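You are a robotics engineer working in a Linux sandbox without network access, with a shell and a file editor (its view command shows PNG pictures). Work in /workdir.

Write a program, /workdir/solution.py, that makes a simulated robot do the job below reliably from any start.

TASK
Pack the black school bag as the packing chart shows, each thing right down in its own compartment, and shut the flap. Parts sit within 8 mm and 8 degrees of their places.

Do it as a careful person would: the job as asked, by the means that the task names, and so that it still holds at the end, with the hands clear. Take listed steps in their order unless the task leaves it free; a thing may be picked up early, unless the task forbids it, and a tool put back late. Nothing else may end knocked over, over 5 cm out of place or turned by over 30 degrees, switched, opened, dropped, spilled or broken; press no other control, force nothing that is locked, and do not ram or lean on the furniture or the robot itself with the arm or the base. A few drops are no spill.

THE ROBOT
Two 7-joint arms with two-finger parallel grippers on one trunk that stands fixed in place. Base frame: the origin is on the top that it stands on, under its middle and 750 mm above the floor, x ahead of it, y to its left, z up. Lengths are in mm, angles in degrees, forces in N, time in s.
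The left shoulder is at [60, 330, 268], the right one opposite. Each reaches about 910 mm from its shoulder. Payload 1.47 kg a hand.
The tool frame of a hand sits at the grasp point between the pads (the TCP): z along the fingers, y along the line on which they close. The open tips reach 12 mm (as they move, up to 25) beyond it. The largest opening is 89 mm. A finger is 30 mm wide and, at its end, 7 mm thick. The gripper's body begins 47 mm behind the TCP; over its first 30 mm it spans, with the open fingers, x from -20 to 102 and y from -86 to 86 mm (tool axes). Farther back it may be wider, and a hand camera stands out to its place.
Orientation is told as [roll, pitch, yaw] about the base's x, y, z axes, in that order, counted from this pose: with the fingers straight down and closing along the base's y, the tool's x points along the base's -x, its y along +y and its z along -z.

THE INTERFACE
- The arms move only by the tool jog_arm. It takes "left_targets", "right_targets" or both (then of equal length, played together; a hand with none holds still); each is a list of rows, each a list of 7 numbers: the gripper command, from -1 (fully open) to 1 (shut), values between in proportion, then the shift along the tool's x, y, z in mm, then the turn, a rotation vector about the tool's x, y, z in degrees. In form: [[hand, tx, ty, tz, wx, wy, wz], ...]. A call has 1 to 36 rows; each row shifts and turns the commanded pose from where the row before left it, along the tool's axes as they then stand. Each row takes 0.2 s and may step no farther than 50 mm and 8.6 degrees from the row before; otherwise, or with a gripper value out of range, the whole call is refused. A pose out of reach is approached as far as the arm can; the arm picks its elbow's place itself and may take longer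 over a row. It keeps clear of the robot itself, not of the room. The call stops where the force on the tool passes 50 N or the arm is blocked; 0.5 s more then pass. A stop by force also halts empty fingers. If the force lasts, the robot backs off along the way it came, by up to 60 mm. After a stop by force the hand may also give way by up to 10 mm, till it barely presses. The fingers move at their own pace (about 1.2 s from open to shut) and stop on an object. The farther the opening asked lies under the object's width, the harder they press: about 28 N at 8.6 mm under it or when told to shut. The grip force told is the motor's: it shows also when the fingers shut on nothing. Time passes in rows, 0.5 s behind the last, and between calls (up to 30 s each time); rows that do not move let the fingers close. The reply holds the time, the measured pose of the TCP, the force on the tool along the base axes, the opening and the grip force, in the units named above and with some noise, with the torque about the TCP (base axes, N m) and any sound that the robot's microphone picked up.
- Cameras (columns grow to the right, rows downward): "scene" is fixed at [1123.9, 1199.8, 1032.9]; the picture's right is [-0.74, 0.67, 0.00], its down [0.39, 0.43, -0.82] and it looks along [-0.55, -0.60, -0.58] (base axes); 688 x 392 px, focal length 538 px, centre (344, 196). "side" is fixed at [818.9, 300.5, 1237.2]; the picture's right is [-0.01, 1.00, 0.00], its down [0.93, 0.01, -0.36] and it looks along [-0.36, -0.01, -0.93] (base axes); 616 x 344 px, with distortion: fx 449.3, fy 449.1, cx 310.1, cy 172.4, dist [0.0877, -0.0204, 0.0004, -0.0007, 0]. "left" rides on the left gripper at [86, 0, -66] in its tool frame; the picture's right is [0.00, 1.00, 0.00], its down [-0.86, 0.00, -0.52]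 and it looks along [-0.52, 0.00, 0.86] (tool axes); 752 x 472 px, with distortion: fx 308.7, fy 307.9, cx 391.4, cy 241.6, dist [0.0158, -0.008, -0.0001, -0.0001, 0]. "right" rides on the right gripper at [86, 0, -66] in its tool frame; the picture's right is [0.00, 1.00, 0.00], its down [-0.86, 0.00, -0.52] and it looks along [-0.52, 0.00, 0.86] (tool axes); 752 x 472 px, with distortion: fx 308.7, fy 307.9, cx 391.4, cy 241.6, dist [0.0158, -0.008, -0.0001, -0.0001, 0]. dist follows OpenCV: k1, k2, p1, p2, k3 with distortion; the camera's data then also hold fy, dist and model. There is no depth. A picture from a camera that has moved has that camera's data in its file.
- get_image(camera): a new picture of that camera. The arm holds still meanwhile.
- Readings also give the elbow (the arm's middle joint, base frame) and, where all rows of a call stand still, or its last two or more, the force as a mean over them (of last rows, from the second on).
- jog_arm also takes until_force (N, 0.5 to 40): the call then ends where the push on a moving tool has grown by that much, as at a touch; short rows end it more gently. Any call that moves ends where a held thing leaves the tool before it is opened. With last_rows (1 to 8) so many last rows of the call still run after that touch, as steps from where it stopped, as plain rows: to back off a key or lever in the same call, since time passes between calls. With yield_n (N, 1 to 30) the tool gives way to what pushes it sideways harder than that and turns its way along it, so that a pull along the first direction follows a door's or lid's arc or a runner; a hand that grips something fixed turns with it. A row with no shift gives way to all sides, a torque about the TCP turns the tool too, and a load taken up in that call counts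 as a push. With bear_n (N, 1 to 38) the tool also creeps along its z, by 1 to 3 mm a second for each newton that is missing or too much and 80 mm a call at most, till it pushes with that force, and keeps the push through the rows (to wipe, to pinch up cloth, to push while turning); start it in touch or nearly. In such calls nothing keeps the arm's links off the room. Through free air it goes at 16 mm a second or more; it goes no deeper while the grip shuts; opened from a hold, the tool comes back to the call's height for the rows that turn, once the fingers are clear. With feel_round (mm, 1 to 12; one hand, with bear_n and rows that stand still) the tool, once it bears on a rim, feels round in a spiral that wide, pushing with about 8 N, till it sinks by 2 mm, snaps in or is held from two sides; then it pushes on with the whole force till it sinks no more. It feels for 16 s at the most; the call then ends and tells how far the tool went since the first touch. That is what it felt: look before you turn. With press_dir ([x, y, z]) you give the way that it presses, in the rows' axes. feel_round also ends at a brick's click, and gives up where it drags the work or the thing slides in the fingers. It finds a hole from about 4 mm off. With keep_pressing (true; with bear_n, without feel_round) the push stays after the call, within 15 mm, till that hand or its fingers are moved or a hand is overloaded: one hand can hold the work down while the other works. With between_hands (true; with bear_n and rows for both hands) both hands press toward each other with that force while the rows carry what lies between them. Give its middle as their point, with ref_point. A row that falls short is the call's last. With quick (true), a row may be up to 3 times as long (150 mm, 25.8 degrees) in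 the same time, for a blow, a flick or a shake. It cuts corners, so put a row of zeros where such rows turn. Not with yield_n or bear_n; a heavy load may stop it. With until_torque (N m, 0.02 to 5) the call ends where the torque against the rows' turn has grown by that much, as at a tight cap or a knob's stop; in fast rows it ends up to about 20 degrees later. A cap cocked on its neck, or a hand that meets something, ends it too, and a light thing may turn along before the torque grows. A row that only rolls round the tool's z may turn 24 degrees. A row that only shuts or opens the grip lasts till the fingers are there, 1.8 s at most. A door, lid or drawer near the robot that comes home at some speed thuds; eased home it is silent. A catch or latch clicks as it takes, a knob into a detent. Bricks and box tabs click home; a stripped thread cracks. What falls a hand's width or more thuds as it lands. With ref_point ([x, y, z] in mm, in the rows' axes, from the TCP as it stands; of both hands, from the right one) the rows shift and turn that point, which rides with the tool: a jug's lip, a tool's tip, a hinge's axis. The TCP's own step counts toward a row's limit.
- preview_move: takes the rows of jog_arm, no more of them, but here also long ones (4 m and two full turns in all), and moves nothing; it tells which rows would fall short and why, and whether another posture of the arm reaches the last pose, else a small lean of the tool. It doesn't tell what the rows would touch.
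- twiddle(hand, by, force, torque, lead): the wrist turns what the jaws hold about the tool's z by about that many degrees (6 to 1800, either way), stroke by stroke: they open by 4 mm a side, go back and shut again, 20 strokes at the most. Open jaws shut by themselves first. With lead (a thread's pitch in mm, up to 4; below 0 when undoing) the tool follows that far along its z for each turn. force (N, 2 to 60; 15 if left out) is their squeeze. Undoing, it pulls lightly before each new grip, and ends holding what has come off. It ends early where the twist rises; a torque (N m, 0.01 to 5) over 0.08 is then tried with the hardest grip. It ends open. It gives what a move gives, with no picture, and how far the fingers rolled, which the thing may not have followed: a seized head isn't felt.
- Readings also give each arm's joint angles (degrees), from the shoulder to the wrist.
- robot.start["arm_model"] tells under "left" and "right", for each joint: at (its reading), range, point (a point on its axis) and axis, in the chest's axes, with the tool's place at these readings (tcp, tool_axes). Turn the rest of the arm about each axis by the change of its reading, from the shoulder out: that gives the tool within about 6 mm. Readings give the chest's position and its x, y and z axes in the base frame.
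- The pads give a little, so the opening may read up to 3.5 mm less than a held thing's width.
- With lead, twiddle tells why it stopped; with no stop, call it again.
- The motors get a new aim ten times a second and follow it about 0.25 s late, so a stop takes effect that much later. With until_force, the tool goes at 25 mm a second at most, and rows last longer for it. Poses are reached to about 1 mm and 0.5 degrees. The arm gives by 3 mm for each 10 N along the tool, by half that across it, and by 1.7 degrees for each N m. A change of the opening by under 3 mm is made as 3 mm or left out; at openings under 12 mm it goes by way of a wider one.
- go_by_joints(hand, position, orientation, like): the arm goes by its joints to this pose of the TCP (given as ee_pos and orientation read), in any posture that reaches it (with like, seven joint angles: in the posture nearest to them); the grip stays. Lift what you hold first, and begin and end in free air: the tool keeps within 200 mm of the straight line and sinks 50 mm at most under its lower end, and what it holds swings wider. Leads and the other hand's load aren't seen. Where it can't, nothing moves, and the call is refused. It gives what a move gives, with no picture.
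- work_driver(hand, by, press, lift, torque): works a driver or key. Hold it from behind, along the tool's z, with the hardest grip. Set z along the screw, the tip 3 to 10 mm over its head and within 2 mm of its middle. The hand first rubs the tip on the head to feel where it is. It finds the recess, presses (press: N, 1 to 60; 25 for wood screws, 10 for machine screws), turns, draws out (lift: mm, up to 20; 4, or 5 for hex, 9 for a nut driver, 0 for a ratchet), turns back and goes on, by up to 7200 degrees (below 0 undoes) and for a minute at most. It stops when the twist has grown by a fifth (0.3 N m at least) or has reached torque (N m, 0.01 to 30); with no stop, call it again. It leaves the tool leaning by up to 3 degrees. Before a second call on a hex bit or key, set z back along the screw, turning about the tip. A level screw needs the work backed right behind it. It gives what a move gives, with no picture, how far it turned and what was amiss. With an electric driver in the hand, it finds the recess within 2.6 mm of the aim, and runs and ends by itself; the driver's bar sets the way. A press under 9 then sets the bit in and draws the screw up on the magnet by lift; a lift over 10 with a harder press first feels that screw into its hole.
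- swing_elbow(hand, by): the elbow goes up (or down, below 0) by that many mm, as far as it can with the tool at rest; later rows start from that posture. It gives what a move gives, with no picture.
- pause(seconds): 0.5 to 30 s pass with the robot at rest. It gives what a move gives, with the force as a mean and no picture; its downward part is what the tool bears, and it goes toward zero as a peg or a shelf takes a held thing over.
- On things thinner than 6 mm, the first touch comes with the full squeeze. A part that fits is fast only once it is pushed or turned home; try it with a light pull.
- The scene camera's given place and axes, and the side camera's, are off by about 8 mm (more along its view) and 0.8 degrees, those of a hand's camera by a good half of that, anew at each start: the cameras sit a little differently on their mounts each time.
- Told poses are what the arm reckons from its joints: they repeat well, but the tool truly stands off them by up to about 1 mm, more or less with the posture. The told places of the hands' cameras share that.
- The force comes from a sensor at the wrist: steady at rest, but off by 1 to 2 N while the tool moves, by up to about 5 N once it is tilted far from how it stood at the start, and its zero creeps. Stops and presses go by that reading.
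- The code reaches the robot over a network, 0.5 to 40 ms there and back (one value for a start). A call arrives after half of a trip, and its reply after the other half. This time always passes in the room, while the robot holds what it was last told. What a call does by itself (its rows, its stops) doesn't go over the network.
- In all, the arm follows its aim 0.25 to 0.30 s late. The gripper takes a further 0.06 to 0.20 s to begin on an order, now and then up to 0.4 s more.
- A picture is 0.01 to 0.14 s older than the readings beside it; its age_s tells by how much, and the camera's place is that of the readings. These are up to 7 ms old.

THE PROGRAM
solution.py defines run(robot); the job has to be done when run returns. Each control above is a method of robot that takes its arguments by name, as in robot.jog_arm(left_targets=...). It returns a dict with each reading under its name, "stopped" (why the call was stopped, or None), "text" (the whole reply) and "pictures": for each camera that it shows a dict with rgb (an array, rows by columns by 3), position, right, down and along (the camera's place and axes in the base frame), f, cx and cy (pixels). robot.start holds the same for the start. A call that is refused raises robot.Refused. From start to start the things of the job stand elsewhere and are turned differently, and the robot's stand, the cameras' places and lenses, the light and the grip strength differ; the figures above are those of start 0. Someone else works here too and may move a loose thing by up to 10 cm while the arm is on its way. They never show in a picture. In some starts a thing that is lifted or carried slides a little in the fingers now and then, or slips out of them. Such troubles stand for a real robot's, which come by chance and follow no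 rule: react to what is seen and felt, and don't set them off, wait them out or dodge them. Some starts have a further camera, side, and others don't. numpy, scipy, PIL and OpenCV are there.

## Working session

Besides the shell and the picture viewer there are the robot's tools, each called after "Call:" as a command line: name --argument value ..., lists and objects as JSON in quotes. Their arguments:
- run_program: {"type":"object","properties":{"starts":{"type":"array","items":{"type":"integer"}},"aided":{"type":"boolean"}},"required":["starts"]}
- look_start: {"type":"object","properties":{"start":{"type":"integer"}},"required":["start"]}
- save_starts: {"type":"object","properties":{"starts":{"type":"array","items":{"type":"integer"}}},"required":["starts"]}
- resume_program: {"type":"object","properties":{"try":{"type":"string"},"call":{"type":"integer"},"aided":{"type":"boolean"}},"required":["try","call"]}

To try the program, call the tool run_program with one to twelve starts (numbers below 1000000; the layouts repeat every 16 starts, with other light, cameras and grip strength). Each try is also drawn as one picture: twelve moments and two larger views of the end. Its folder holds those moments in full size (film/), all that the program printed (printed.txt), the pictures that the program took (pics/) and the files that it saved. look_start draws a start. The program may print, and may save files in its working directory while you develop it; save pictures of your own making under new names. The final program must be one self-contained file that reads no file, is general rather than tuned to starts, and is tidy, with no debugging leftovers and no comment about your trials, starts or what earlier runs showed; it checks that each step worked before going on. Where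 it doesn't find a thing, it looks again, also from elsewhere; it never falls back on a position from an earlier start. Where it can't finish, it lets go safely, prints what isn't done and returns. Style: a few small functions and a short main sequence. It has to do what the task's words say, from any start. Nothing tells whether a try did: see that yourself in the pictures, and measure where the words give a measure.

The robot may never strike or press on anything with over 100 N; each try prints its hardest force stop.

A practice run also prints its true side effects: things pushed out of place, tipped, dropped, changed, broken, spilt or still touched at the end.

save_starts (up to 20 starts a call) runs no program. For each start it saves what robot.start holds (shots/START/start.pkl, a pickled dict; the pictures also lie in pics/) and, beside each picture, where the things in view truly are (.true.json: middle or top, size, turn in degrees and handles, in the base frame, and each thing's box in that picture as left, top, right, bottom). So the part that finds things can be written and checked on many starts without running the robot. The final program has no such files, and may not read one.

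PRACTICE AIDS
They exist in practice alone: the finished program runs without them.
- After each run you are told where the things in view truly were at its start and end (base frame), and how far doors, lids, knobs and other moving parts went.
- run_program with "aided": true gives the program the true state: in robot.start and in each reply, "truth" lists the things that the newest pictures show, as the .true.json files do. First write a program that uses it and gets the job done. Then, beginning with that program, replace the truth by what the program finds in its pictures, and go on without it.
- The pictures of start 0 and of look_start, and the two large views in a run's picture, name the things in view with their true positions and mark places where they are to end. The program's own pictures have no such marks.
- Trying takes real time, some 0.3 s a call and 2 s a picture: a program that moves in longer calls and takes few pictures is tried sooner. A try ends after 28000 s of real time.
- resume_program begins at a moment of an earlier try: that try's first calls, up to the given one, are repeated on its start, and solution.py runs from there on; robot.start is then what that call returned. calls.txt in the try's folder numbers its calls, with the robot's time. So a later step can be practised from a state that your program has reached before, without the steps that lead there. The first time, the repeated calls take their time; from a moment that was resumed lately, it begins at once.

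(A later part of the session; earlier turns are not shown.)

Call:
run_program --starts '[1,3,4,5,6,7]' --aided true

```text
start 1: the program ran to its end; ended at 387 s after 296 calls; force stops 0; side effects: none; picture: runs/010_start1/film.png
truly, at the start (base frame, mm): school bag middle [329.0, 214.0, 87.0], turned 88.0 degrees; frosted document case middle [276.0, -94.0, 89.0], turned 78.0 degrees; white magazine middle [323.0, -104.0, 86.0], turned 78.0 degrees; beige reading book middle [369.0, -114.0, 83.0], turned 78.0 degrees; green exercise book middle [416.0, -124.0, 80.0], turned 78.0 degrees; red dictionary middle [361.0, 490.0, 54.0], turned 93.0 degrees; small pencil tin middle [463.0, -134.0, 88.0], turned 78.0 degrees; small teal flask middle [292.0, 559.0, 82.0], turned 93.0 degrees; flowered pencil case middle [441.0, 503.0, 20.0], turned -177.0 degrees; school bag flap middle [191.0, 219.0, 240.0], turned to 150.0 degrees (shut 0.0, open 150.0); book rack middle [369.0, -114.0, 28.0], turned 78.0 degrees
truly, at the end (base frame, mm): school bag middle [329.0, 214.0, 87.0], turned 88.0 degrees; frosted document case middle [283.0, 185.0, 87.0], turned 87.0 degrees; white magazine middle [306.0, 183.0, 84.0], turned 87.0 degrees; beige reading book middle [328.0, 186.0, 81.0], turned 87.0 degrees; green exercise book middle [351.0, 184.0, 78.0], turned 88.0 degrees; red dictionary middle [384.0, 134.0, 90.0], turned 88.0 degrees; small pencil tin middle [386.0, 256.0, 86.0], turned 88.0 degrees; small teal flask middle [308.0, 334.0, 84.0], turned 89.0 degrees; flowered pencil case middle [362.0, 337.0, 85.0], turned -92.0 degrees; school bag flap middle [370.0, 213.0, 162.0], turned to -0.0 degrees (shut 0.0, open 150.0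); book rack middle [369.0, -114.0, 28.0], turned 78.0 degrees; school things tray middle [375.0, 506.0, 6.0], turned 93.0 degrees
truly, parts that move: school bag flap turns from 0 (shut) to 150 (open) degrees: 150 at the start, -0 to 150 on the way, -0 at the end
ument case [283.0, 183.0, 210.0] 88.0 1 -> [283.0, 184.0, 177.0] 88.0 1
  [280] 358.6 jog_arm R [281.7, 177.4, 259.9] [-0.4, 14.7, -92.4] F[0.3, -0.2, -1.9] gap 17.9/27.6 q[-43, -30, 94, 107, 43, 64, -50] 
  T 281 frosted document case [283.0, 184.0, 177.0] 88.0 1 -> [284.0, 184.0, 129.0] 88.0 1
  [281] 361.1 jog_arm R [283.1, 177.5, 211.8] [-0.4, 14.8, -92.4] F[0.1, 0.0, -2.0] gap 17.9/28.0 q[-46, -31, 100, 111, 47, 58, -54] 
inserted True 41 [ 1.78  1.57 40.48  0.23 -0.24  0.02]
  T 282 frosted document case [284.0, 184.0, 129.0] 88.0 1 -> [284.0, 185.0, 87.0] 87.0 0
  [282] 362.2 jog_arm R [282.9, 177.8, 212.6] [-0.4, 14.8, -92.4] F[0.0, -0.1, 0.0] gap 24.3/0.0 q[-46, -31, 99, 111, 47, 58, -53] 
  [283] 363.8 jog_arm R [282.8, 177.2, 252.4] [-0.4, 14.8, -92.4] F[0.1, 0.1, -0.5] gap 24.3/0.1 q[-44, -29, 95, 108, 43, 62, -51] 
  [284] 364.9 jog_arm R [281.9, 177.3, 330.1] [-0.3, 14.8, -92.4] F[0.1, 0.0, 0.0] gap 24.3/0.2 q[-42, -27, 90, 98, 38, 73, -46] 
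  [285] 366.4 jog_arm R [282.0, 177.4, 329.6] [-0.4, 14.8, -92.4] F[0.1, 0.0, -0.3] gap 89.0/0.1 q[-43, -27, 90, 98, 38, 73, -46] 
seated document case [-1.87  0.72 -4.29 -0.13  1.39 -0.64] [np.float64(0.81), np.float64(0.85)] ([284.0, 185.0, 87.0], 87.0, 0)
enter left 21 [ 11.  19. -35.  74.  30. 128.  29.] 2
  [288] 367.4 go_by_joints L [467.1, 343.0, 378.8] [0.1, -42.0, -135.2] F[-0.2, -1.3, 0.2] gap 89.0/0.0 q[12, 20, -36, 74, 30, 128, 29] 
  [290] 368.1 jog_arm R [282.0, 177.4, 329.6] [-0.4, 14.8, -92.4] F[0.0, -0.1, -0.4] gap 89.0/0.0 q[-43, -27, 90, 98, 38, 73, -46] 
enter right 6 [133. -84. -44. 152. -67.  64.  29.] 3
  [291] 372.4 go_by_joints R [179.3, 24.2, 341.5] [-0.2, 44.9, -93.2] F[0.3, 0.3, -0.7] gap 89.0/0.1 q[129, -80, -44, 153, -63, 59, 27] 
flap (-90, 45)
  [292] 373.7 jog_arm R [179.6, 23.6, 222.1] [-0.2, 44.9, -93.3] F[0.7, 0.2, -0.8] gap 89.0/0.1 q[122, -81, -66, 166, -86, 46, 31] 
  T 293 school bag flap [191.0, 219.0, 240.0] None None -> [365.0, 213.0, 210.0] None None
  [293] 383.8 jog_arm R [340.8, 60.5, 215.1] [-0.3, 45.0, -93.5] F[-0.8, -2.5, -1.8] gap 89.0/0.0 q[131, -82, -79, 142, -84, 46, 10] 
  T 294 school bag flap [365.0, 213.0, 210.0] None None -> [370.0, 213.0, 162.0] None None
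  [294] 385.3 jog_arm R [338.7, 11.0, 216.0] [-0.1, 45.0, -93.2] F[0.5, 0.6, -0.8] gap 89.0/0.1 q[120, -86, -77, 148, -79, 48, 3] {'heard': 'click'}['heard: click']
  [295] 386.6 jog_arm R [338.6, 11.1, 316.4] [-0.2, 44.9, -93.3] F[0.5, 0.1, -1.2] gap 89.0/0.0 q[124, -83, -61, 141, -64, 57, 3]

start 3: the program ran to its end; ended at 374 s after 278 calls; force stops 0; side effects: none; picture: runs/010_start3/film.png
truly, at the start (base frame, mm): school bag middle [349.0, 210.0, 87.0], turned 85.0 degrees; frosted document case middle [284.0, -143.0, 89.0], turned 99.0 degrees; white magazine middle [331.0, -136.0, 86.0], turned 99.0 degrees; beige reading book middle [379.0, -128.0, 83.0], turned 99.0 degrees; green exercise book middle [426.0, -121.0, 80.0], turned 99.0 degrees; red dictionary middle [338.0, 507.0, 54.0], turned 97.0 degrees; small pencil tin middle [473.0, -113.0, 88.0], turned 99.0 degrees; small teal flask middle [265.0, 572.0, 82.0], turned 97.0 degrees; flowered pencil case middle [417.0, 525.0, 20.0], turned -173.0 degrees; school bag flap middle [211.0, 222.0, 240.0], turned to 150.0 degrees (shut 0.0, open 150.0); book rack middle [379.0, -128.0, 28.0], turned 99.0 degrees; school things tray middle [351.0, 524.0, 6.0], turned 97.0 degrees
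truly, at the end (base frame, mm): school bag middle [349.0, 210.0, 87.0], turned 85.0 degrees; frosted document case middle [302.0, 182.0, 87.0], turned 84.0 degrees; white magazine middle [324.0, 180.0, 84.0], turned 84.0 degrees; beige reading book middle [345.0, 178.0, 81.0], turned 85.0 degrees; green exercise book middle [368.0, 175.0, 78.0], turned 85.0 degrees; red dictionary middle [397.0, 127.0, 90.0], turned 85.0 degrees; small pencil tin middle [408.0, 247.0, 86.0], turned 85.0 degrees; small teal flask middle [333.0, 334.0, 84.0], turned 86.0 degrees; flowered pencil case middle [391.0, 326.0, 85.0], turned -96.0 degrees; school bag flap middle [389.0, 206.0, 162.0], turned to -0.0 degrees (shut 0.0, open 150.0); book rack middle [379.0, -128.0, 28.0], turned 99.0 degrees; school things tray middle [351.0, 523.0, 6.0], turned 97.0 degrees
truly, parts that move: school bag flap turns from 0 (shut) to 150 (open) degrees: 150 at the start, -0 to 150 on the way, -0 at the end
18.0/28.0 q[92, 22, -34, 87, 12, 76, -28] 
  T 263 frosted document case [302.0, 183.0, 177.0] 84.0 0 -> [303.0, 182.0, 124.0] 84.0 0
  [263] 348.0 jog_arm R [302.8, 183.0, 209.1] [0.1, -0.7, -95.6] F[0.4, -0.7, -1.9] gap 18.0/27.8 q[94, 24, -35, 94, 14, 68, -29] 
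inserted True 37 [ 0.45 -0.35 36.6  -0.03 -0.21 -0.08]
  T 264 frosted document case [303.0, 182.0, 124.0] 84.0 0 -> [303.0, 182.0, 87.0] 84.0 0
  [264] 349.2 jog_arm R [302.8, 183.0, 209.2] [0.0, -0.6, -95.6] F[0.2, -0.5, -0.4] gap 24.4/0.0 q[94, 24, -35, 94, 14, 68, -29] 
  [265] 350.7 jog_arm R [303.2, 183.0, 249.9] [0.1, -0.6, -95.6] F[0.4, -0.5, -0.5] gap 24.4/0.1 q[93, 22, -35, 89, 13, 74, -28] 
  [266] 351.9 jog_arm R [302.5, 182.8, 329.1] [0.1, -0.7, -95.6] F[0.1, -0.5, -0.4] gap 24.4/0.1 q[90, 22, -34, 75, 12, 87, -27] 
  [267] 353.6 jog_arm R [302.6, 182.8, 329.4] [0.0, -0.7, -95.6] F[0.3, -0.3, -0.1] gap 88.8/0.1 q[90, 22, -34, 75, 12, 87, -27] 
seated document case [-0.26 -1.01 -1.21  0.17  0.3  -0.41] [np.float64(0.87), np.float64(0.92)] ([303.0, 182.0, 87.0], 84.0, 0)
enter left 38 [-12.  24.  -3.  64.  25. 128.  37.] 2
  [270] 354.6 go_by_joints L [493.9, 333.9, 378.0] [-0.2, -42.1, -137.3] F[-0.7, -1.6, 0.1] gap 88.8/0.0 q[-12, 24, -3, 65, 25, 128, 37] 
  [272] 355.4 jog_arm R [302.6, 182.8, 329.4] [0.0, -0.7, -95.6] F[0.3, -0.4, -0.1] gap 88.8/0.1 q[90, 22, -34, 75, 12, 87, -27] 
enter right 9 [132. -82. -45. 151. -68.  63.  30.] 3
  [273] 358.2 go_by_joints R [193.7, 28.1, 342.5] [0.2, 45.0, -95.2] F[0.5, -0.5, 0.2] gap 88.8/0.0 q[128, -78, -45, 152, -64, 58, 28] 
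flap (-90, 45)
  [274] 359.6 jog_arm R [194.3, 27.9, 222.2] [0.0, 45.0, -95.3] F[0.4, -1.1, -0.2] gap 88.8/0.1 q[122, -78, -66, 164, -87, 45, 33] 
  T 275 school bag flap [212.0, 222.0, 240.0] None None -> [381.0, 207.0, 218.0] None None
  [275] 370.1 jog_arm R [352.3, 57.7, 218.4] [-1.0, 45.1, -96.3] F[-2.9, -1.7, -1.3] gap 88.4/0.1 q[130, -80, -80, 141, -83, 44, 11] {'stopped': "stopped in row 31 (right hand): the force on the tool changed by as much as was asked; the commanded pose now lies on the row's line, as far along as the tool got"}
  T 276 school bag flap [381.0, 207.0, 218.0] None None -> [389.0, 206.0, 162.0] None None
  [276] 371.6 jog_arm R [354.5, 8.5, 217.0] [1.1, 44.9, -94.6] F[0.8, -0.7, 0.0] gap 88.8/0.1 q[120, -84, -78, 147, -80, 46, 4] {'heard': 'click'}['heard: click']
  [277] 373.5 jog_arm R [354.2, 8.6, 315.9] [1.1, 44.9, -94.6] F[0.5, -0.8, 0.6] gap 88.8/0.2 q[123, -81, -62, 140, -65, 56, 3]

start 4: the program crashed; ended at 348 s after 275 calls; force stops 0; side effects: none; picture: runs/010_start4/film.png
truly, at the start (base frame, mm): school bag middle [306.0, 202.0, 87.0], turned 78.0 degrees; frosted document case middle [274.0, -124.0, 89.0], turned 85.0 degrees; white magazine middle [322.0, -128.0, 86.0], turned 85.0 degrees; beige reading book middle [370.0, -132.0, 83.0], turned 85.0 degrees; green exercise book middle [418.0, -136.0, 80.0], turned 85.0 degrees; red dictionary middle [360.0, 500.0, 54.0], turned 90.0 degrees; small pencil tin middle [465.0, -139.0, 88.0], turned 85.0 degrees; small teal flask middle [295.0, 573.0, 82.0], turned 90.0 degrees; flowered pencil case middle [440.0, 509.0, 20.0], turned 180.0 degrees; school bag flap middle [171.0, 231.0, 240.0], turned to 150.0 degrees (shut 0.0, open 150.0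); book rack middle [370.0, -132.0, 28.0], turned 85.0 degrees
truly, at the end (base frame, mm): school bag middle [307.0, 202.0, 87.0], turned 78.0 degrees; frosted document case middle [256.0, 179.0, 87.0], turned 79.0 degrees; white magazine middle [280.0, 175.0, 84.0], turned 78.0 degrees; beige reading book middle [301.0, 169.0, 81.0], turned 78.0 degrees; green exercise book middle [323.0, 166.0, 78.0], turned 78.0 degrees; red dictionary middle [345.0, 115.0, 90.0], turned 78.0 degrees; small pencil tin middle [371.0, 229.0, 86.0], turned 79.0 degrees; small teal flask middle [307.0, 324.0, 84.0], turned 71.0 degrees; flowered pencil case middle [445.0, 505.0, 83.0], turned 46.0 degrees; school bag flap middle [172.0, 231.0, 240.0], turned to 150.0 degrees (shut 0.0, open 150.0); school things tray middle [375.0, 515.0, 6.0], turned 90.0 degrees
truly, parts that move: school bag flap turns from 0 (shut) to 150 (open) degrees: 150 at the start, 148 to 150 on the way, 150 at the end
nk or arm so far: 56 N']
inserted True 38 [ 0.69  0.06 37.07 -0.02  0.23  0.12]
  T 267 frosted document case [256.0, 179.0, 125.0] 78.0 1 -> [256.0, 179.0, 87.0] 79.0 0
  [267] 340.4 jog_arm R [256.6, 180.2, 209.5] [0.3, -0.3, -101.5] F[0.1, 0.4, 0.1] gap 24.3/0.0 q[30, 21, 45, 100, -16, 66, 2] {'hardest press of base, trunk or arm so far': '56 N'}['hardest press of base, trunk or arm so far: 56 N']
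  [268] 341.9 jog_arm R [256.5, 180.0, 250.1] [0.3, -0.3, -101.5] F[-0.1, 0.4, 0.2] gap 24.3/0.1 q[30, 19, 46, 95, -15, 72, 0] {'hardest press of base, trunk or arm so far': '56 N'}['hardest press of base, trunk or arm so far: 56 N']
  [269] 343.1 jog_arm R [256.4, 180.5, 328.8] [0.3, -0.3, -101.5] F[0.4, 0.0, -0.1] gap 24.3/0.1 q[32, 19, 46, 82, -14, 85, 0] {'hardest press of base, trunk or arm so far': '56 N'}['hardest press of base, trunk or arm so far: 56 N']
  [270] 345.3 jog_arm R [256.2, 180.3, 329.5] [0.3, -0.3, -101.5] F[0.3, -0.2, 0.2] gap 88.3/0.0 q[32, 19, 46, 82, -14, 85, 0] {'hardest press of base, trunk or arm so far': '56 N'}['hardest press of base, trunk or arm so far: 56 N']
seated document case [ 0.43 -0.22  1.47 -0.05  0.08  0.85] [np.float64(0.81), np.float64(0.92)] ([256.0, 179.0, 87.0], 79.0, 0)
enter left 29 [  8.   7. -29.  89.  27. 121.  36.] 3
  [273] 346.9 go_by_joints L [429.2, 345.8, 378.6] [0.2, -42.1, -128.4] F[1.2, -0.5, -0.6] gap 88.8/0.0 q[7, 7, -28, 89, 27, 121, 36] {'hardest press of base, trunk or arm so far': '56 N'}['hardest press of base, trunk or arm so far: 56 N']
  [275] 347.7 jog_arm R [256.2, 180.4, 329.5] [0.3, -0.3, -101.5] F[0.3, -0.2, 0.3] gap 88.3/0.1 q[32, 19, 46, 82, -14, 85, 0] {'hardest press of base, trunk or arm so far': '56 N'}['hardest press of base, trunk or arm so far: 56 N']
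Traceback (most recent call last):
  File "solution.py", line 859, in run
    main(Scene(Spy(robot)))
    ~~~~^^^^^^^^^^^^^^^^^^^
  File "solution.py", line 874, in main
    shut_flap(scene)
    ~~~~~~~~~^^^^^^^
  File "solution.py", line 848, in shut_flap
    poses, tag = scene.enter(arm, routes(), scene.flap)
                 ~~~~~~~~~~~^^^^^^^^^^^^^^^^^^^^^^^^^^^
  File "solution.py", line 630, in enter
    raise Trouble(f"the {arm.side} arm finds no free way")
<run_path>.Trouble: the right arm finds no free way

start 5: the program ran to its end; ended at 478 s after 451 calls; force stops 0; side effects: sb case on the floor; picture: runs/010_start5/film.png
truly, at the start (base frame, mm): school bag middle [338.0, 192.0, 87.0], turned 102.0 degrees; frosted document case middle [283.0, -139.0, 89.0], turned 89.0 degrees; white magazine middle [331.0, -139.0, 86.0], turned 89.0 degrees; beige reading book middle [379.0, -139.0, 83.0], turned 89.0 degrees; green exercise book middle [427.0, -140.0, 80.0], turned 89.0 degrees; red dictionary middle [359.0, 487.0, 54.0], turned 89.0 degrees; small pencil tin middle [475.0, -140.0, 88.0], turned 89.0 degrees; small teal flask middle [295.0, 562.0, 82.0], turned 89.0 degrees; flowered pencil case middle [439.0, 495.0, 20.0], turned 179.0 degrees; school bag flap middle [203.0, 164.0, 240.0], turned to 150.0 degrees (shut 0.0, open 150.0); school things tray middle [374.0, 502.0, 6.0], turned 89.0 degrees; book rack middle [379.0, -139.0, 28.0], turned 89.0 degrees
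truly, at the end (base frame, mm): school bag middle [336.0, 179.0, 87.0], turned 106.0 degrees; frosted document case middle [1002.0, -617.0, -741.0], turned 137.0 degrees; white magazine middle [328.0, 154.0, 214.0], turned 106.0 degrees; beige reading book middle [330.0, 159.0, 195.0], turned 106.0 degrees; green exercise book middle [329.0, 158.0, 169.0], turned 103.0 degrees; red dictionary middle [398.0, 122.0, 143.0], turned 105.0 degrees; small pencil tin middle [395.0, 229.0, 182.0], turned 96.0 degrees; small teal flask middle [338.0, 222.0, 141.0], turned 4.0 degrees; flowered pencil case middle [443.0, 491.0, 83.0], turned 45.0 degrees; school bag flap middle [203.0, 142.0, 240.0], turned to 150.0 degrees (shut 0.0, open 150.0); book rack middle [379.0, -139.0, 28.0], turned 89.0 degrees; school things tray middle [374.0, 502.0, 6.0], turned 89.0 degrees
truly, parts that move: school bag flap turns from 0 (shut) to 150 (open) degrees: 150 at the start, 149.8 to 150 on the way, 150 at the end
ar': '62 N'}['hardest press of base, trunk or arm so far: 62 N']
  [440] 463.6 jog_arm R [312.1, 66.9, 329.8] [-0.3, 26.8, -78.1] F[-0.1, 0.7, -1.7] gap 88.8/0.1 q[93, -20, -38, 123, 9, 55, -52] {'hardest press of base, trunk or arm so far': '62 N'}['hardest press of base, trunk or arm so far: 62 N']
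seated document case [-2.38 -0.46  0.79  0.48 -0.24 -0.51] [np.float64(0.21), np.float64(0.27)] ([1002.0, -617.0, -741.0], 137.0, 90)
enter left 55 [ 31.   5. -55.  93.  31. 118.  42.] 2
  [443] 464.7 go_by_joints L [434.6, 341.6, 377.9] [-0.1, -42.2, -119.5] F[-0.2, 1.2, 0.0] gap 88.8/0.1 q[33, 6, -57, 93, 31, 118, 42] {'hardest press of base, trunk or arm so far': '62 N'}['hardest press of base, trunk or arm so far: 62 N']
  [445] 465.5 jog_arm R [312.2, 66.9, 330.0] [-0.3, 26.8, -78.1] F[0.0, 0.6, -1.7] gap 88.8/0.0 q[93, -20, -38, 123, 9, 55, -52] {'hardest press of base, trunk or arm so far': '62 N'}['hardest press of base, trunk or arm so far: 62 N']
enter right 18 [-22. -58.  31. 145.  69. 102.  78.] 16
  [446] 469.1 go_by_joints R [242.4, -40.7, 342.1] [0.2, -44.9, 102.2] F[-0.4, 1.4, -2.6] gap 88.8/0.0 q[-22, -58, 31, 145, 69, 102, 78] {'hardest press of base, trunk or arm so far': '62 N'}['hardest press of base, trunk or arm so far: 62 N']
flap (90, -45)
  [447] 470.5 jog_arm R [242.3, -40.7, 221.5] [0.1, -45.1, 102.3] F[0.1, 1.0, -2.5] gap 88.8/0.0 q[-21, -58, 44, 160, 80, 91, 66] {'hardest press of base, trunk or arm so far': '62 N'}['hardest press of base, trunk or arm so far: 62 N']
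  T 448 school bag flap [205.0, 139.0, 240.0] None None -> [203.0, 142.0, 240.0] None None
  [448] 472.9 jog_arm R [236.0, -9.1, 221.5] [0.0, -44.7, 101.9] F[-0.3, 1.0, -2.5] gap 88.8/0.0 q[-18, -59, 48, 158, 85, 88, 70] {'stopped': "stopped in row 6 (right hand): the force on the tool changed by as much as was asked; the commanded pose now lies on the row's line, as far along as the tool got", 'hardest press of base, trunk or arm so far': '62 N'}['hardest press of base, trunk or arm so far: 62 N']
  [449] 476.9 jog_arm R [399.5, -11.3, 215.4] [-0.1, -45.5, 102.6] F[-0.1, 1.4, -2.1] gap 88.8/0.1 q[-57, -26, 75, 132, 75, 77, 59] {'hardest press of base, trunk or arm so far': '62 N'}['hardest press of base, trunk or arm so far: 62 N']
  [450] 478.0 jog_arm R [399.7, -12.3, 316.1] [-0.3, -45.3, 102.6] F[-0.1, 1.1, -2.6] gap 88.8/0.1 q[-50, -30, 60, 124, 70, 88, 69] {'hardest press of base, trunk or arm so far': '62 N'}['hardest press of base, trunk or arm so far: 62 N']

start 6: the program crashed; ended at 374 s after 289 calls; force stops 0; side effects: none; picture: runs/010_start6/film.png
truly, at the start (base frame, mm): school bag middle [329.0, 211.0, 87.0], turned 89.0 degrees; frosted document case middle [282.0, -138.0, 89.0], turned 96.0 degrees; white magazine middle [330.0, -133.0, 86.0], turned 96.0 degrees; beige reading book middle [378.0, -128.0, 83.0], turned 96.0 degrees; green exercise book middle [426.0, -123.0, 80.0], turned 96.0 degrees; red dictionary middle [344.0, 498.0, 54.0], turned 98.0 degrees; small pencil tin middle [473.0, -118.0, 88.0], turned 96.0 degrees; small teal flask middle [269.0, 561.0, 82.0], turned 98.0 degrees; flowered pencil case middle [422.0, 519.0, 20.0], turned -172.0 degrees; school bag flap middle [191.0, 213.0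, 240.0], turned to 150.0 degrees (shut 0.0, open 150.0); book rack middle [378.0, -128.0, 28.0], turned 96.0 degrees; school things tray middle [357.0, 515.0, 6.0], turned 98.0 degrees
truly, at the end (base frame, mm): school bag middle [329.0, 211.0, 87.0], turned 89.0 degrees; frosted document case middle [284.0, 179.0, 87.0], turned 89.0 degrees; white magazine middle [307.0, 177.0, 84.0], turned 89.0 degrees; beige reading book middle [328.0, 177.0, 81.0], turned 89.0 degrees; green exercise book middle [351.0, 176.0, 78.0], turned 89.0 degrees; red dictionary middle [384.0, 133.0, 90.0], turned 89.0 degrees; small pencil tin middle [387.0, 251.0, 86.0], turned 89.0 degrees; small teal flask middle [306.0, 331.0, 84.0], turned 92.0 degrees; flowered pencil case middle [360.0, 331.0, 85.0], turned -91.0 degrees; school bag flap middle [191.0, 213.0, 240.0], turned to 150.0 degrees (shut 0.0, open 150.0); school things tray middle [357.0, 515.0, 6.0], turned 98.0 degrees; book rack middle [378.0, -128.0, 28.0], turned 96.0 degrees
truly, parts that move: school bag flap turns from 0 (shut) to 150 (open) degrees: 150 at the start, 150 to 150 on the way, 150 at the end
0.4, 0.2, -91.3] F[-0.2, 0.3, -2.2] gap 18.0/21.9 q[-60, -35, 104, 85, 34, 86, -44] 
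  T 279 frosted document case [285.0, 178.0, 210.0] 89.0 0 -> [284.0, 178.0, 177.0] 89.0 0
  [279] 363.9 jog_arm R [283.6, 176.7, 262.1] [-0.4, 0.2, -91.2] F[0.2, 0.0, -2.0] gap 18.0/21.5 q[-58, -36, 105, 90, 35, 81, -45] 
  T 280 frosted document case [284.0, 178.0, 177.0] 89.0 0 -> [284.0, 178.0, 124.0] 89.0 0
  [280] 366.6 jog_arm R [283.4, 176.9, 208.7] [-0.4, 0.2, -91.2] F[0.0, 0.2, -2.0] gap 18.0/22.2 q[-58, -38, 107, 96, 38, 75, -47] 
inserted True 37 [-1.14  0.34 36.01  0.2   0.11 -0.17]
  T 281 frosted document case [284.0, 178.0, 124.0] 89.0 0 -> [284.0, 179.0, 87.0] 89.0 0
  [281] 367.6 jog_arm R [283.8, 177.0, 210.3] [-0.4, 0.2, -91.2] F[-0.2, 0.3, -0.1] gap 24.4/0.0 q[-58, -38, 107, 96, 38, 75, -47] 
  [282] 369.2 jog_arm R [284.2, 176.3, 250.1] [-0.3, 0.2, -91.2] F[0.1, 0.1, -0.3] gap 24.4/0.1 q[-58, -36, 105, 92, 36, 80, -46] 
  [283] 370.4 jog_arm R [283.4, 176.8, 330.3] [-0.3, 0.2, -91.2] F[-0.1, -0.2, -0.2] gap 24.4/0.0 q[-62, -34, 104, 79, 33, 91, -43] 
  [284] 371.9 jog_arm R [283.5, 176.9, 330.2] [-0.3, 0.2, -91.2] F[-0.2, -0.1, -0.1] gap 88.9/0.1 q[-62, -34, 104, 79, 33, 92, -43] 
seated document case [-2.16  0.42 -1.05 -0.22  0.76 -0.09] [np.float64(0.88), np.float64(0.9)] ([284.0, 179.0, 87.0], 89.0, 0)
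enter left 28 [ 10.  18. -34.  76.  30. 127.  31.] 2
  [287] 373.0 go_by_joints L [463.9, 343.4, 378.2] [0.0, -42.1, -133.1] F[-0.2, 0.0, -1.1] gap 88.9/0.0 q[10, 18, -34, 76, 30, 127, 31] 
  [289] 373.8 jog_arm R [283.5, 176.9, 330.2] [-0.3, 0.2, -91.2] F[0.0, -0.1, 0.0] gap 88.9/0.0 q[-62, -34, 104, 79, 33, 92, -43] 
enter right -2 [ 29. -57.  22. 153.  59.  57. 115.] 2
enter right -40 [129. -84. -45. 153. -62.  61.  23.] 2
Traceback (most recent call last):
  File "solution.py", line 859, in run
    main(Scene(Spy(robot)))
    ~~~~^^^^^^^^^^^^^^^^^^^
  File "solution.py", line 874, in main
    shut_flap(scene)
    ~~~~~~~~~^^^^^^^
  File "solution.py", line 848, in shut_flap
    poses, tag = scene.enter(arm, routes(), scene.flap)
                 ~~~~~~~~~~~^^^^^^^^^^^^^^^^^^^^^^^^^^^
  File "solution.py", line 630, in enter
    raise Trouble(f"the {arm.side} arm finds no free way")
<run_path>.Trouble: the right arm finds no free way

start 7: the program ran to its end; ended at 402 s after 318 calls; force stops 0; side effects: none; picture: runs/010_start7/film.png
truly, at the start (base frame, mm): school bag middle [336.0, 214.0, 87.0], turned 89.0 degrees; frosted document case middle [276.0, -139.0, 89.0], turned 103.0 degrees; white magazine middle [323.0, -129.0, 86.0], turned 103.0 degrees; beige reading book middle [370.0, -118.0, 83.0], turned 103.0 degrees; green exercise book middle [417.0, -108.0, 80.0], turned 103.0 degrees; red dictionary middle [357.0, 490.0, 54.0], turned 94.0 degrees; small pencil tin middle [464.0, -97.0, 88.0], turned 103.0 degrees; small teal flask middle [288.0, 559.0, 82.0], turned 94.0 degrees; flowered pencil case middle [436.0, 504.0, 20.0], turned -176.0 degrees; school bag flap middle [198.0, 217.0, 240.0], turned to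 150.0 degrees (shut 0.0, open 150.0); school things tray middle [371.0, 506.0, 6.0], turned 94.0 degrees; book rack middle [370.0, -118.0, 28.0], turned 103.0 degrees
truly, at the end (base frame, mm): school bag middle [336.0, 214.0, 87.0], turned 89.0 degrees; frosted document case middle [293.0, 182.0, 87.0], turned 89.0 degrees; white magazine middle [314.0, 181.0, 84.0], turned 89.0 degrees; beige reading book middle [336.0, 180.0, 81.0], turned 89.0 degrees; green exercise book middle [360.0, 181.0, 78.0], turned 89.0 degrees; red dictionary middle [391.0, 134.0, 90.0], turned 89.0 degrees; small pencil tin middle [395.0, 256.0, 86.0], turned 89.0 degrees; small teal flask middle [312.0, 336.0, 84.0], turned 79.0 degrees; flowered pencil case middle [372.0, 502.0, 20.0], turned -175.0 degrees; school bag flap middle [377.0, 213.0, 162.0], turned to -0.0 degrees (shut 0.0, open 150.0); book rack middle [370.0, -118.0, 28.0], turned 103.0 degrees; school things tray middle [371.0, 506.0, 6.0], turned 94.0 degrees
truly, parts that move: school bag flap turns from 0 (shut) to 150 (open) degrees: 150 at the start, -0 to 150 on the way, -0 at the end
 -1.7] gap 18.0/21.1 q[-60, -40, 103, 87, 39, 84, -48] 
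  T 303 frosted document case [293.0, 181.0, 177.0] 89.0 0 -> [293.0, 181.0, 125.0] 89.0 0
  [303] 375.2 jog_arm R [293.4, 181.7, 209.4] [0.1, -0.1, -91.1] F[0.1, 0.0, -1.8] gap 18.0/20.7 q[-60, -42, 105, 94, 42, 77, -50] 
inserted True 37 [ 0.86  0.27 36.85 -0.1   0.12 -0.03]
  T 304 frosted document case [293.0, 181.0, 125.0] 89.0 0 -> [293.0, 182.0, 87.0] 89.0 0
  [304] 376.1 jog_arm R [293.3, 181.8, 209.3] [0.1, 0.0, -91.1] F[0.1, 0.2, 0.2] gap 24.3/0.0 q[-60, -42, 105, 94, 42, 77, -50] 
  [305] 377.7 jog_arm R [293.4, 180.8, 249.0] [0.1, 0.0, -91.2] F[0.2, 0.2, -0.1] gap 24.3/0.1 q[-60, -40, 103, 89, 39, 82, -48] 
  [306] 378.8 jog_arm R [292.6, 181.9, 329.5] [0.2, 0.0, -91.1] F[0.0, 0.3, 0.1] gap 24.3/0.0 q[-64, -38, 103, 76, 36, 93, -45] 
  [307] 380.6 jog_arm R [292.7, 181.9, 329.7] [0.2, 0.0, -91.1] F[0.3, 0.0, 0.2] gap 88.8/0.1 q[-64, -38, 103, 76, 36, 93, -45] 
seated document case [ 1.75  1.72  0.13  0.11  0.39 -0.06] [np.float64(0.86), np.float64(0.89)] ([293.0, 182.0, 87.0], 89.0, 0)
enter left 26 [-15.  17.  -2.  74.  25. 124.  37.] 2
  [310] 382.3 go_by_joints L [472.1, 347.6, 378.2] [0.3, -42.1, -133.3] F[-0.9, -0.2, 0.4] gap 88.5/0.0 q[-14, 17, -3, 74, 25, 124, 37] 
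  [312] 383.1 jog_arm R [292.7, 181.9, 329.7] [0.2, 0.0, -91.1] F[0.3, -0.1, 0.0] gap 88.8/0.0 q[-65, -38, 103, 76, 36, 93, -45] 
enter right 5 [ 28. -55.  23. 152.  60.  56. 113.] 3
  [313] 387.1 go_by_joints R [196.4, 19.0, 342.3] [0.3, -44.9, 88.4] F[-0.1, 0.3, 0.2] gap 88.8/0.1 q[28, -55, 23, 152, 60, 57, 114] 
flap (90, -45)
  [314] 388.4 jog_arm R [196.1, 19.1, 221.6] [0.3, -44.9, 88.5] F[0.1, -0.1, 0.3] gap 88.8/0.0 q[33, -46, 31, 165, 80, 40, 96] 
  T 315 school bag flap [198.0, 217.0, 240.0] None None -> [372.0, 213.0, 211.0] None None
  [315] 398.8 jog_arm R [352.3, 61.0, 214.9] [1.5, -45.0, 87.7] F[-1.8, -1.1, -1.2] gap 88.5/0.1 q[18, -10, 26, 140, 72, 36, 80] {'stopped': "stopped in row 31 (right hand): the force on the tool changed by as much as was asked; the commanded pose now lies on the row's line, as far along as the tool got"}
  T 316 school bag flap [372.0, 213.0, 211.0] None None -> [377.0, 213.0, 162.0] None None
  [316] 400.4 jog_arm R [355.0, 11.3, 216.0] [-0.3, -45.0, 89.0] F[-0.3, -0.2, 0.1] gap 88.8/0.2 q[16, -17, 22, 146, 71, 42, 76] {'heard': 'click'}['heard: click']
  [317] 401.5 jog_arm R [354.8, 10.7, 316.9] [-0.6, -44.9, 89.4] F[0.2, 0.0, 0.5] gap 88.8/0.1 q[14, -26, 19, 138, 59, 54, 92]
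```

```bash
cd /workdir; f=runs/010_start4/printed.txt; n=$(grep -n -m1 'hardest' $f | cut -d: -f1); sed -n "$((n-6)),$((n+6))p" $f | cut -c1-330 | sed "s/{'hardest.*//"; grep -E '^(the|GUESS|BLOCK|stand|held|stood)' $f | cut -c1-200; echo; f=runs/010_start5/printed.txt; n=$(grep -n -m1 -E 'hardest|leant' $f | cut -d: -f1); sed -n "$((n-6)),$((n+6))p" $f | cut -c1-330| sed "s/{'hardest.*//"; echo;  f=runs/010_start7/printed.txt; grep -E '^(the|GUESS|BLOCK|stand|held|stood)|T .*flowered' $f | cut -c1-200; grep -h 'leant' runs/010*/printed.txt | cut -c1-250
```

```text
  T 62 flowered pencil case [441.0, 508.0, 169.0] -180.0 90 -> [440.0, 510.0, 144.0] 46.0 180
  [62] 90.7 jog_arm L [452.6, 497.2, 203.7] [-0.2, -69.9, 135.3] F[-1.1, -0.3, 0.0] gap 54.0/26.8 q[16, 31, -18, 98, -38, 105, -40] 
held [-3.36  0.13  0.36  0.06  1.69 -0.01] 0.5860652655835282
  T 64 flowered pencil case [440.0, 509.0, 143.0] 46.0 180 -> [443.0, 506.0, 95.0] 45.0 178
  [64] 91.8 jog_arm L [454.3, 495.4, 155.6] [0.0, -68.4, 135.0] F[-0.5, -0.4, -0.9] gap 54.0/27.7 q[15, 35, -17, 100, -36, 99, -37] {}['the left upper arm leant on something, up to 21 N']
  T 65 flowered pencil case [443.0, 506.0, 95.0] 45.0 178 -> [444.0, 506.0, 84.0] 45.0 178
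  [65] 94.2 jog_arm L [454.6, 494.8, 145.1] [-0.3, -67.8, 135.3] F[-1.1, -0.3, -0.5] gap 54.0/27.3 q[14, 36, -16, 100, -36, 98, -36] {'stopped': "stopped in row 9 (left hand): the force on the tool changed by as much as was asked; the commanded pose now lies on the row's line, as far along as the tool got", 'hardest press of bas
stood [441.57 508.18  84.18] [ -0.04  -0.55 -44.99]
  [66] 95.5 jog_arm L [454.5, 495.4, 145.5] [-0.9, -68.2, 135.8] F[-0.8, -0.3, 0.3] gap 75.3/0.0 q[14, 36, -16, 100, -36, 98, -36] 
  T 67 school bag flap [171.0, 231.0, 240.0] None None -> [174.0, 230.0, 243.0] None None
  [67] 97.5 jog_arm L [460.8, 481.5, 163.1] [-1.5, -67.7, 136.2] F[-1.0, -0.2, 0.3] gap 75.3/0.1 q[15, 35, -16, 98, -35, 101, -36] {'stopped': 'stopped in row 4 (left hand): the arm was blocked (upper arm on something outside); the commanded pose is now the measured one', 'hardest press of base, trunk or arm so far': '56 N'}['th
  T 68 school bag flap [174.0, 230.0, 243.0] None None -> [172.0, 231.0, 240.0] None None
  [68] 98.7 jog_arm L [460.0, 480.7, 263.2] [-1.5, -67.5, 136.3] F[-1.2, -0.3, 0.1] gap 75.3/0.1 q[17, 26, -17, 94, -39, 111, -43] 
stand (20, -1, 1, -45)
held [-3.36  0.13  0.36  0.06  1.69 -0.01] 0.5860652655835282
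stood [441.57 508.18  84.18] [ -0.04  -0.55 -44.99]
GUESS moved flowered pencil case [440.27 509.76  83.  ] [  0.   0. -45.] [445.0, 505.0, 83.0] 46.0 180
the left arm finds no free way
stand (40, 1, -1, -45)
GUESS moved flowered pencil case [433.52 507.54  80.76] [-35.43 -84.32 -38.02] [445.0, 505.0, 83.0] 46.0 180
the flowered pencil case was moved
stand (40, 1, -1, -45)
GUESS moved flowered pencil case [432.79 506.12  80.15] [-35.6  -84.88 -35.33] [445.0, 505.0, 83.0] 46.0 180
the flowered pencil case was moved

  [17] 31.0 go_by_joints R [463.5, 51.3, 378.5] [-0.1, -41.9, 129.0] F[-0.7, 1.7, -1.0] gap 88.8/0.1 q[28, 19, -3, 77, 42, 95, 76] 
bag [338.34 192.42  -0.  ] [-0.    0.   11.78] [np.float64(0.89), np.float64(0.88), np.float64(0.96), np.float64(0.94), np.float64(0.88), np.float64(0.91)] [ 2.36  5.   -0.75  0.23 -0.15  0.03] [ 8.14  4.78  3.51  0.41 -0.28 -0.43]
enter right 60 [27. 18. -0. 77. 41. 94. 77.] 4
  [19] 32.3 go_by_joints R [463.4, 51.4, 378.4] [-0.1, -41.9, 129.1] F[-0.7, 1.7, -0.9] gap 88.8/0.0 q[28, 19, -3, 77, 42, 95, 76] 
  [21] 33.1 jog_arm L [439.4, 353.0, 378.1] [0.0, -41.8, -120.0] F[-0.1, 0.4, 0.4] gap 88.8/0.1 q[31, 9, -57, 90, 32, 120, 39] 
enter left 54 [ 23. -34. -40. 132. -22.  78.  -7.] 4
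  [22] 35.0 go_by_joints L [364.6, 487.3, 273.1] [0.2, -2.1, 179.1] F[-0.3, -0.1, 0.1] gap 88.8/0.2 q[24, -34, -41, 132, -22, 79, -7] {}['the left upper arm leant on something, up to 10 N']
measure red dictionary [358.71 487.95  53.11] [-0.03  0.01 -0.89] 0.92
enter left 36 [ 47. -57. -58. 139. -46.  84. 102.] 3
  T 24 school bag [338.0, 192.0, 87.0] 102.0 0 -> [336.0, 187.0, 87.0] 104.0 0
  T 24 school bag flap [203.0, 164.0, 240.0] None None -> [201.0, 154.0, 240.0] None None
  [24] 38.0 go_by_joints L [358.8, 487.9, 217.4] [-0.2, -0.1, -90.8] F[0.1, 0.2, 0.1] gap 88.8/0.0 q[44, -53, -57, 139, -42, 80, 99] {}['the left upper arm leant on something, up to 11 N']
measure red dictionary [359.01 487.56  52.77] [ 0.08  0.01 -1.02] 0.81

the red dictionary slipped out of the fingers
GUESS moved red dictionary [356.66 490.47 113.03] [ 0.14 -0.1   3.86] [359.0, 491.0, 54.0] 93.0 0
stand (20, 1, -1, -45)
  T 75 flowered pencil case [436.0, 504.0, 20.0] -176.0 90 -> [396.0, 503.0, 20.0] -176.0 90
  T 76 flowered pencil case [396.0, 503.0, 20.0] -176.0 90 -> [372.0, 502.0, 20.0] -175.0 90
the fingers met something over the flowered pencil case
GUESS moved flowered pencil case [436.84 504.55  16.02] [-68.34 -69.59 -64.28] [372.0, 502.0, 20.0] -175.0 90
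the left arm finds no free way
the left arm finds no free way
the pencil tin slipped out of the fingers
GUESS moved pencil tin [463.1  -97.24 262.36] [ 0.04  0.15 13.21] [464.0, -102.0, 88.0] 103.0 0
the pencil tin slipped out of the fingers
GUESS moved pencil tin [ 463.9  -102.51  142.87] [-0.    0.18 12.87] [466.0, -104.0, 88.0] 103.0 0
  [67] 97.3 jog_arm L [482.7, 522.8, 189.5] [-0.1, -50.6, 179.8] F[-1.6, -0.6, -0.1] gap 75.2/0.1 q[2, 48, -31, 65, 0, 118, -30] {}['the left upper arm leant on something, up to 21 N']
  [68] 98.4 jog_arm L [482.7, 522.0, 290.0] [-0.1, -50.4, 179.8] F[-1.7, -0.4, 0.4] gap 75.2/0.1 q[-2, 48, -32, 48, -3, 134, -35] {}['the left upper arm leant on something, up to 22 N']
  [69] 99.5 jog_arm L [481.8, 523.5, 288.5] [-0.1, -50.7, -179.9] F[-1.4, -0.6, 0.5] gap 88.8/0.0 q[-2, 48, -32, 48, -3, 134, -35] {}['the left upper arm leant on something, up to 26 N']
  [70] 101.6 go_by_joints L [422.2, 523.4, 331.4] [-0.2, -2.1, -179.8] F[-0.8, -0.2, 0.3] gap 88.8/0.1 q[0, -13, -24, 112, -6, 82, -22] {}['the left upper arm leant on something, up to 16 N']
  [64] 91.8 jog_arm L [454.3, 495.4, 155.6] [0.0, -68.4, 135.0] F[-0.5, -0.4, -0.9] gap 54.0/27.7 q[15, 35, -17, 100, -36, 99, -37] {}['the left upper arm leant on something, up to 21 N']
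  [65] 94.2 jog_arm L [454.6, 494.8, 145.1] [-0.3, -67.8, 135.3] F[-1.1, -0.3, -0.5] gap 54.0/27.3 q[14, 36, -16, 100, -36, 98, -36] {'stopped': "stopped in row 9 (left hand): the force on the tool changed by as much as was asked; the commanded pose 
  [66] 95.5 jog_arm L [454.5, 495.4, 145.5] [-0.9, -68.2, 135.8] F[-0.8, -0.3, 0.3] gap 75.3/0.0 q[14, 36, -16, 100, -36, 98, -36] {'hardest press of base, trunk or arm so far': '36 N'}['the left upper arm leant on something, up to 29 N', 'hardest pr
  [67] 97.5 jog_arm L [460.8, 481.5, 163.1] [-1.5, -67.7, 136.2] F[-1.0, -0.2, 0.3] gap 75.3/0.1 q[15, 35, -16, 98, -35, 101, -36] {'stopped': 'stopped in row 4 (left hand): the arm was blocked (upper arm on something outside); the commanded pose is 
  [22] 35.0 go_by_joints L [364.6, 487.3, 273.1] [0.2, -2.1, 179.1] F[-0.3, -0.1, 0.1] gap 88.8/0.2 q[24, -34, -41, 132, -22, 79, -7] {}['the left upper arm leant on something, up to 10 N']
  [24] 38.0 go_by_joints L [358.8, 487.9, 217.4] [-0.2, -0.1, -90.8] F[0.1, 0.2, 0.1] gap 88.8/0.0 q[44, -53, -57, 139, -42, 80, 99] {}['the left upper arm leant on something, up to 11 N']
  [26] 39.5 jog_arm L [358.7, 487.9, 217.4] [-0.2, -0.1, -90.9] F[0.2, 0.3, 0.3] gap 51.9/0.2 q[44, -53, -57, 140, -42, 80, 99] {}['the left upper arm leant on something, up to 5 N']
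  [27] 40.7 jog_arm L [359.0, 487.6, 136.5] [-0.3, -0.1, -90.9] F[0.1, 0.1, 0.1] gap 51.9/0.1 q[46, -50, -69, 147, -51, 68, 102] {}['the left upper arm leant on something, up to 5 N']
  [28] 42.6 jog_arm L [358.8, 487.6, 106.6] [-0.2, -0.1, -90.9] F[0.0, 0.4, 0.1] gap 51.9/0.1 q[48, -48, -74, 149, -54, 62, 102] {}['the left upper arm leant on something, up to 5 N']
  [29] 44.0 jog_arm L [358.7, 487.7, 107.0] [0.1, 0.2, -90.8] F[-0.1, 0.3, -0.1] gap 32.1/20.6 q[47, -49, -74, 149, -55, 63, 103] {}['the left upper arm leant on something, up to 5 N']
  [30] 45.4 jog_arm L [358.8, 487.5, 166.8] [0.1, 0.2, -90.8] F[0.2, 0.1, -3.7] gap 32.1/21.3 q[44, -52, -63, 145, -48, 72, 100] {}['the left upper arm leant on something, up to 4 N']
  [32] 49.6 jog_arm L [408.3, 127.0, 303.6] [0.2, 0.3, -78.2] F[0.1, 0.0, -3.1] gap 32.1/21.2 q[62, -17, -27, 120, -8, 76, 139] {}['the left upper arm leant on something, up to 5 N']
  [96] 121.4 jog_arm L [451.8, 483.3, 203.5] [-0.5, -70.1, 135.5] F[-0.9, 1.4, -1.2] gap 54.3/20.8 q[32, 35, -36, 99, -30, 101, -45] {}['the left upper arm leant on something, up to 10 N']
  [98] 122.5 jog_arm L [454.3, 479.7, 151.7] [-0.7, -69.9, 135.7] F[-1.0, 1.7, -1.1] gap 54.3/21.1 q[32, 41, -36, 100, -27, 96, -42] {'hardest press of base, trunk or arm so far': '53 N'}['the left upper arm leant on something, up to 53 N', 'hardest 
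  [99] 124.5 jog_arm L [455.2, 479.4, 144.0] [-1.1, -69.5, 135.9] F[-1.0, 1.6, -1.1] gap 54.3/20.8 q[31, 42, -35, 100, -26, 95, -42] {'stopped': "stopped in row 7 (left hand): the force on the tool changed by as much as was asked; the commanded pose 
  [100] 125.7 jog_arm L [454.6, 479.5, 144.2] [0.0, -69.7, 134.8] F[-0.9, 1.9, -0.2] gap 74.4/0.1 q[31, 42, -35, 100, -26, 95, -42] {'hardest press of base, trunk or arm so far': '57 N'}['the left upper arm leant on something, up to 54 N', 'hardest p
  [101] 127.3 jog_arm L [469.8, 463.3, 155.2] [-0.5, -68.8, 135.1] F[-0.6, 1.7, -0.6] gap 74.4/0.1 q[31, 42, -34, 96, -26, 98, -43] {'stopped': 'stopped in row 3 (left hand): the arm was blocked (upper arm on something outside); the commanded pose is
  [102] 128.5 jog_arm L [469.4, 464.0, 254.5] [-0.4, -68.8, 134.9] F[-0.9, 1.5, -0.3] gap 74.4/0.2 q[34, 33, -37, 92, -31, 108, -49] {'hardest press of base, trunk or arm so far': '62 N'}['the left upper arm leant on something, up to 52 N', 'hardest 
  [243] 263.1 go_by_joints L [433.9, 341.9, 378.4] [-0.1, -42.0, -119.6] F[-0.3, 0.7, 0.3] gap 88.8/0.1 q[7, 3, -29, 93, 29, 116, 44] {'hardest press of base, trunk or arm so far': '62 N'}['the left upper arm leant on something, up to 9 N', 'hardest 
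  [245] 263.9 jog_arm R [380.2, 230.7, 330.4] [0.2, 7.6, -77.7] F[0.6, 0.0, -0.6] gap 88.8/0.0 q[49, 34, 16, 56, -4, 85, -40] {'hardest press of base, trunk or arm so far': '62 N'}['the left upper arm leant on something, up to 8 N', 'hardest press of
  [246] 266.9 go_by_joints R [433.0, -139.4, 321.5] [0.1, -2.0, 178.9] F[0.4, 0.1, -0.3] gap 88.8/0.0 q[29, -10, -2, 112, 0, 80, 28] {'hardest press of base, trunk or arm so far': '62 N'}['the left upper arm leant on something, up to 8 N', 'hardest p
  [248] 269.9 go_by_joints R [427.6, -138.3, 266.1] [-0.1, -0.2, -90.1] F[0.5, -0.1, -0.2] gap 88.8/0.0 q[30, -12, -3, 123, -1, 69, -62] {'hardest press of base, trunk or arm so far': '62 N'}['the left upper arm leant on something, up to 6 N', 'harde
  [250] 271.9 jog_arm R [427.6, -138.4, 266.2] [-0.1, -0.2, -90.2] F[0.5, 0.0, 0.1] gap 27.3/0.1 q[30, -12, -3, 123, -1, 69, -62] {'hardest press of base, trunk or arm so far': '62 N'}['the left upper arm leant on something, up to 5 N', 'hardest pres
  [251] 273.1 jog_arm R [427.6, -138.4, 186.2] [-0.1, -0.2, -90.2] F[0.1, -0.2, 0.1] gap 27.3/0.1 q[30, -7, -2, 132, -1, 55, -62] {'hardest press of base, trunk or arm so far': '62 N'}['the left upper arm leant on something, up to 5 N', 'hardest pres
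  [252] 275.2 jog_arm R [427.3, -138.8, 156.2] [-0.1, -0.2, -90.2] F[0.2, -0.2, -0.1] gap 27.3/0.0 q[30, -5, -2, 135, 0, 50, -62] {'hardest press of base, trunk or arm so far': '62 N'}['the left upper arm leant on something, up to 4 N', 'hardest pres
  [256] 282.1 jog_arm R [362.3, 155.7, 350.4] [-0.4, -0.4, -77.5] F[-0.7, -1.7, 2.7] gap 6.9/20.8 q[47, 22, 16, 69, -6, 90, -41] {'hardest press of base, trunk or arm so far': '62 N'}['the left upper arm leant on something, up to 5 N', 'hardest press
  [59] 82.2 jog_arm L [412.7, 581.9, 36.4] [-0.9, -29.1, -81.2] F[0.1, 0.0, -0.8] gap 74.8/0.1 q[-6, 33, -43, 117, 46, 70, 21] {}['the left upper arm leant on something, up to 7 N']
  [60] 84.2 jog_arm L [412.4, 581.8, 36.3] [-0.9, -29.1, -81.2] F[-0.1, 0.3, -0.1] gap 53.9/21.9 q[-6, 32, -43, 117, 46, 70, 21] {}['the left upper arm leant on something, up to 6 N']
  [61] 86.3 jog_arm L [412.5, 581.9, 186.4] [-0.9, -29.0, -81.2] F[0.0, 0.2, -1.5] gap 53.9/21.7 q[0, 15, -51, 112, 32, 83, 35] {}['the left upper arm leant on something, up to 6 N']
```

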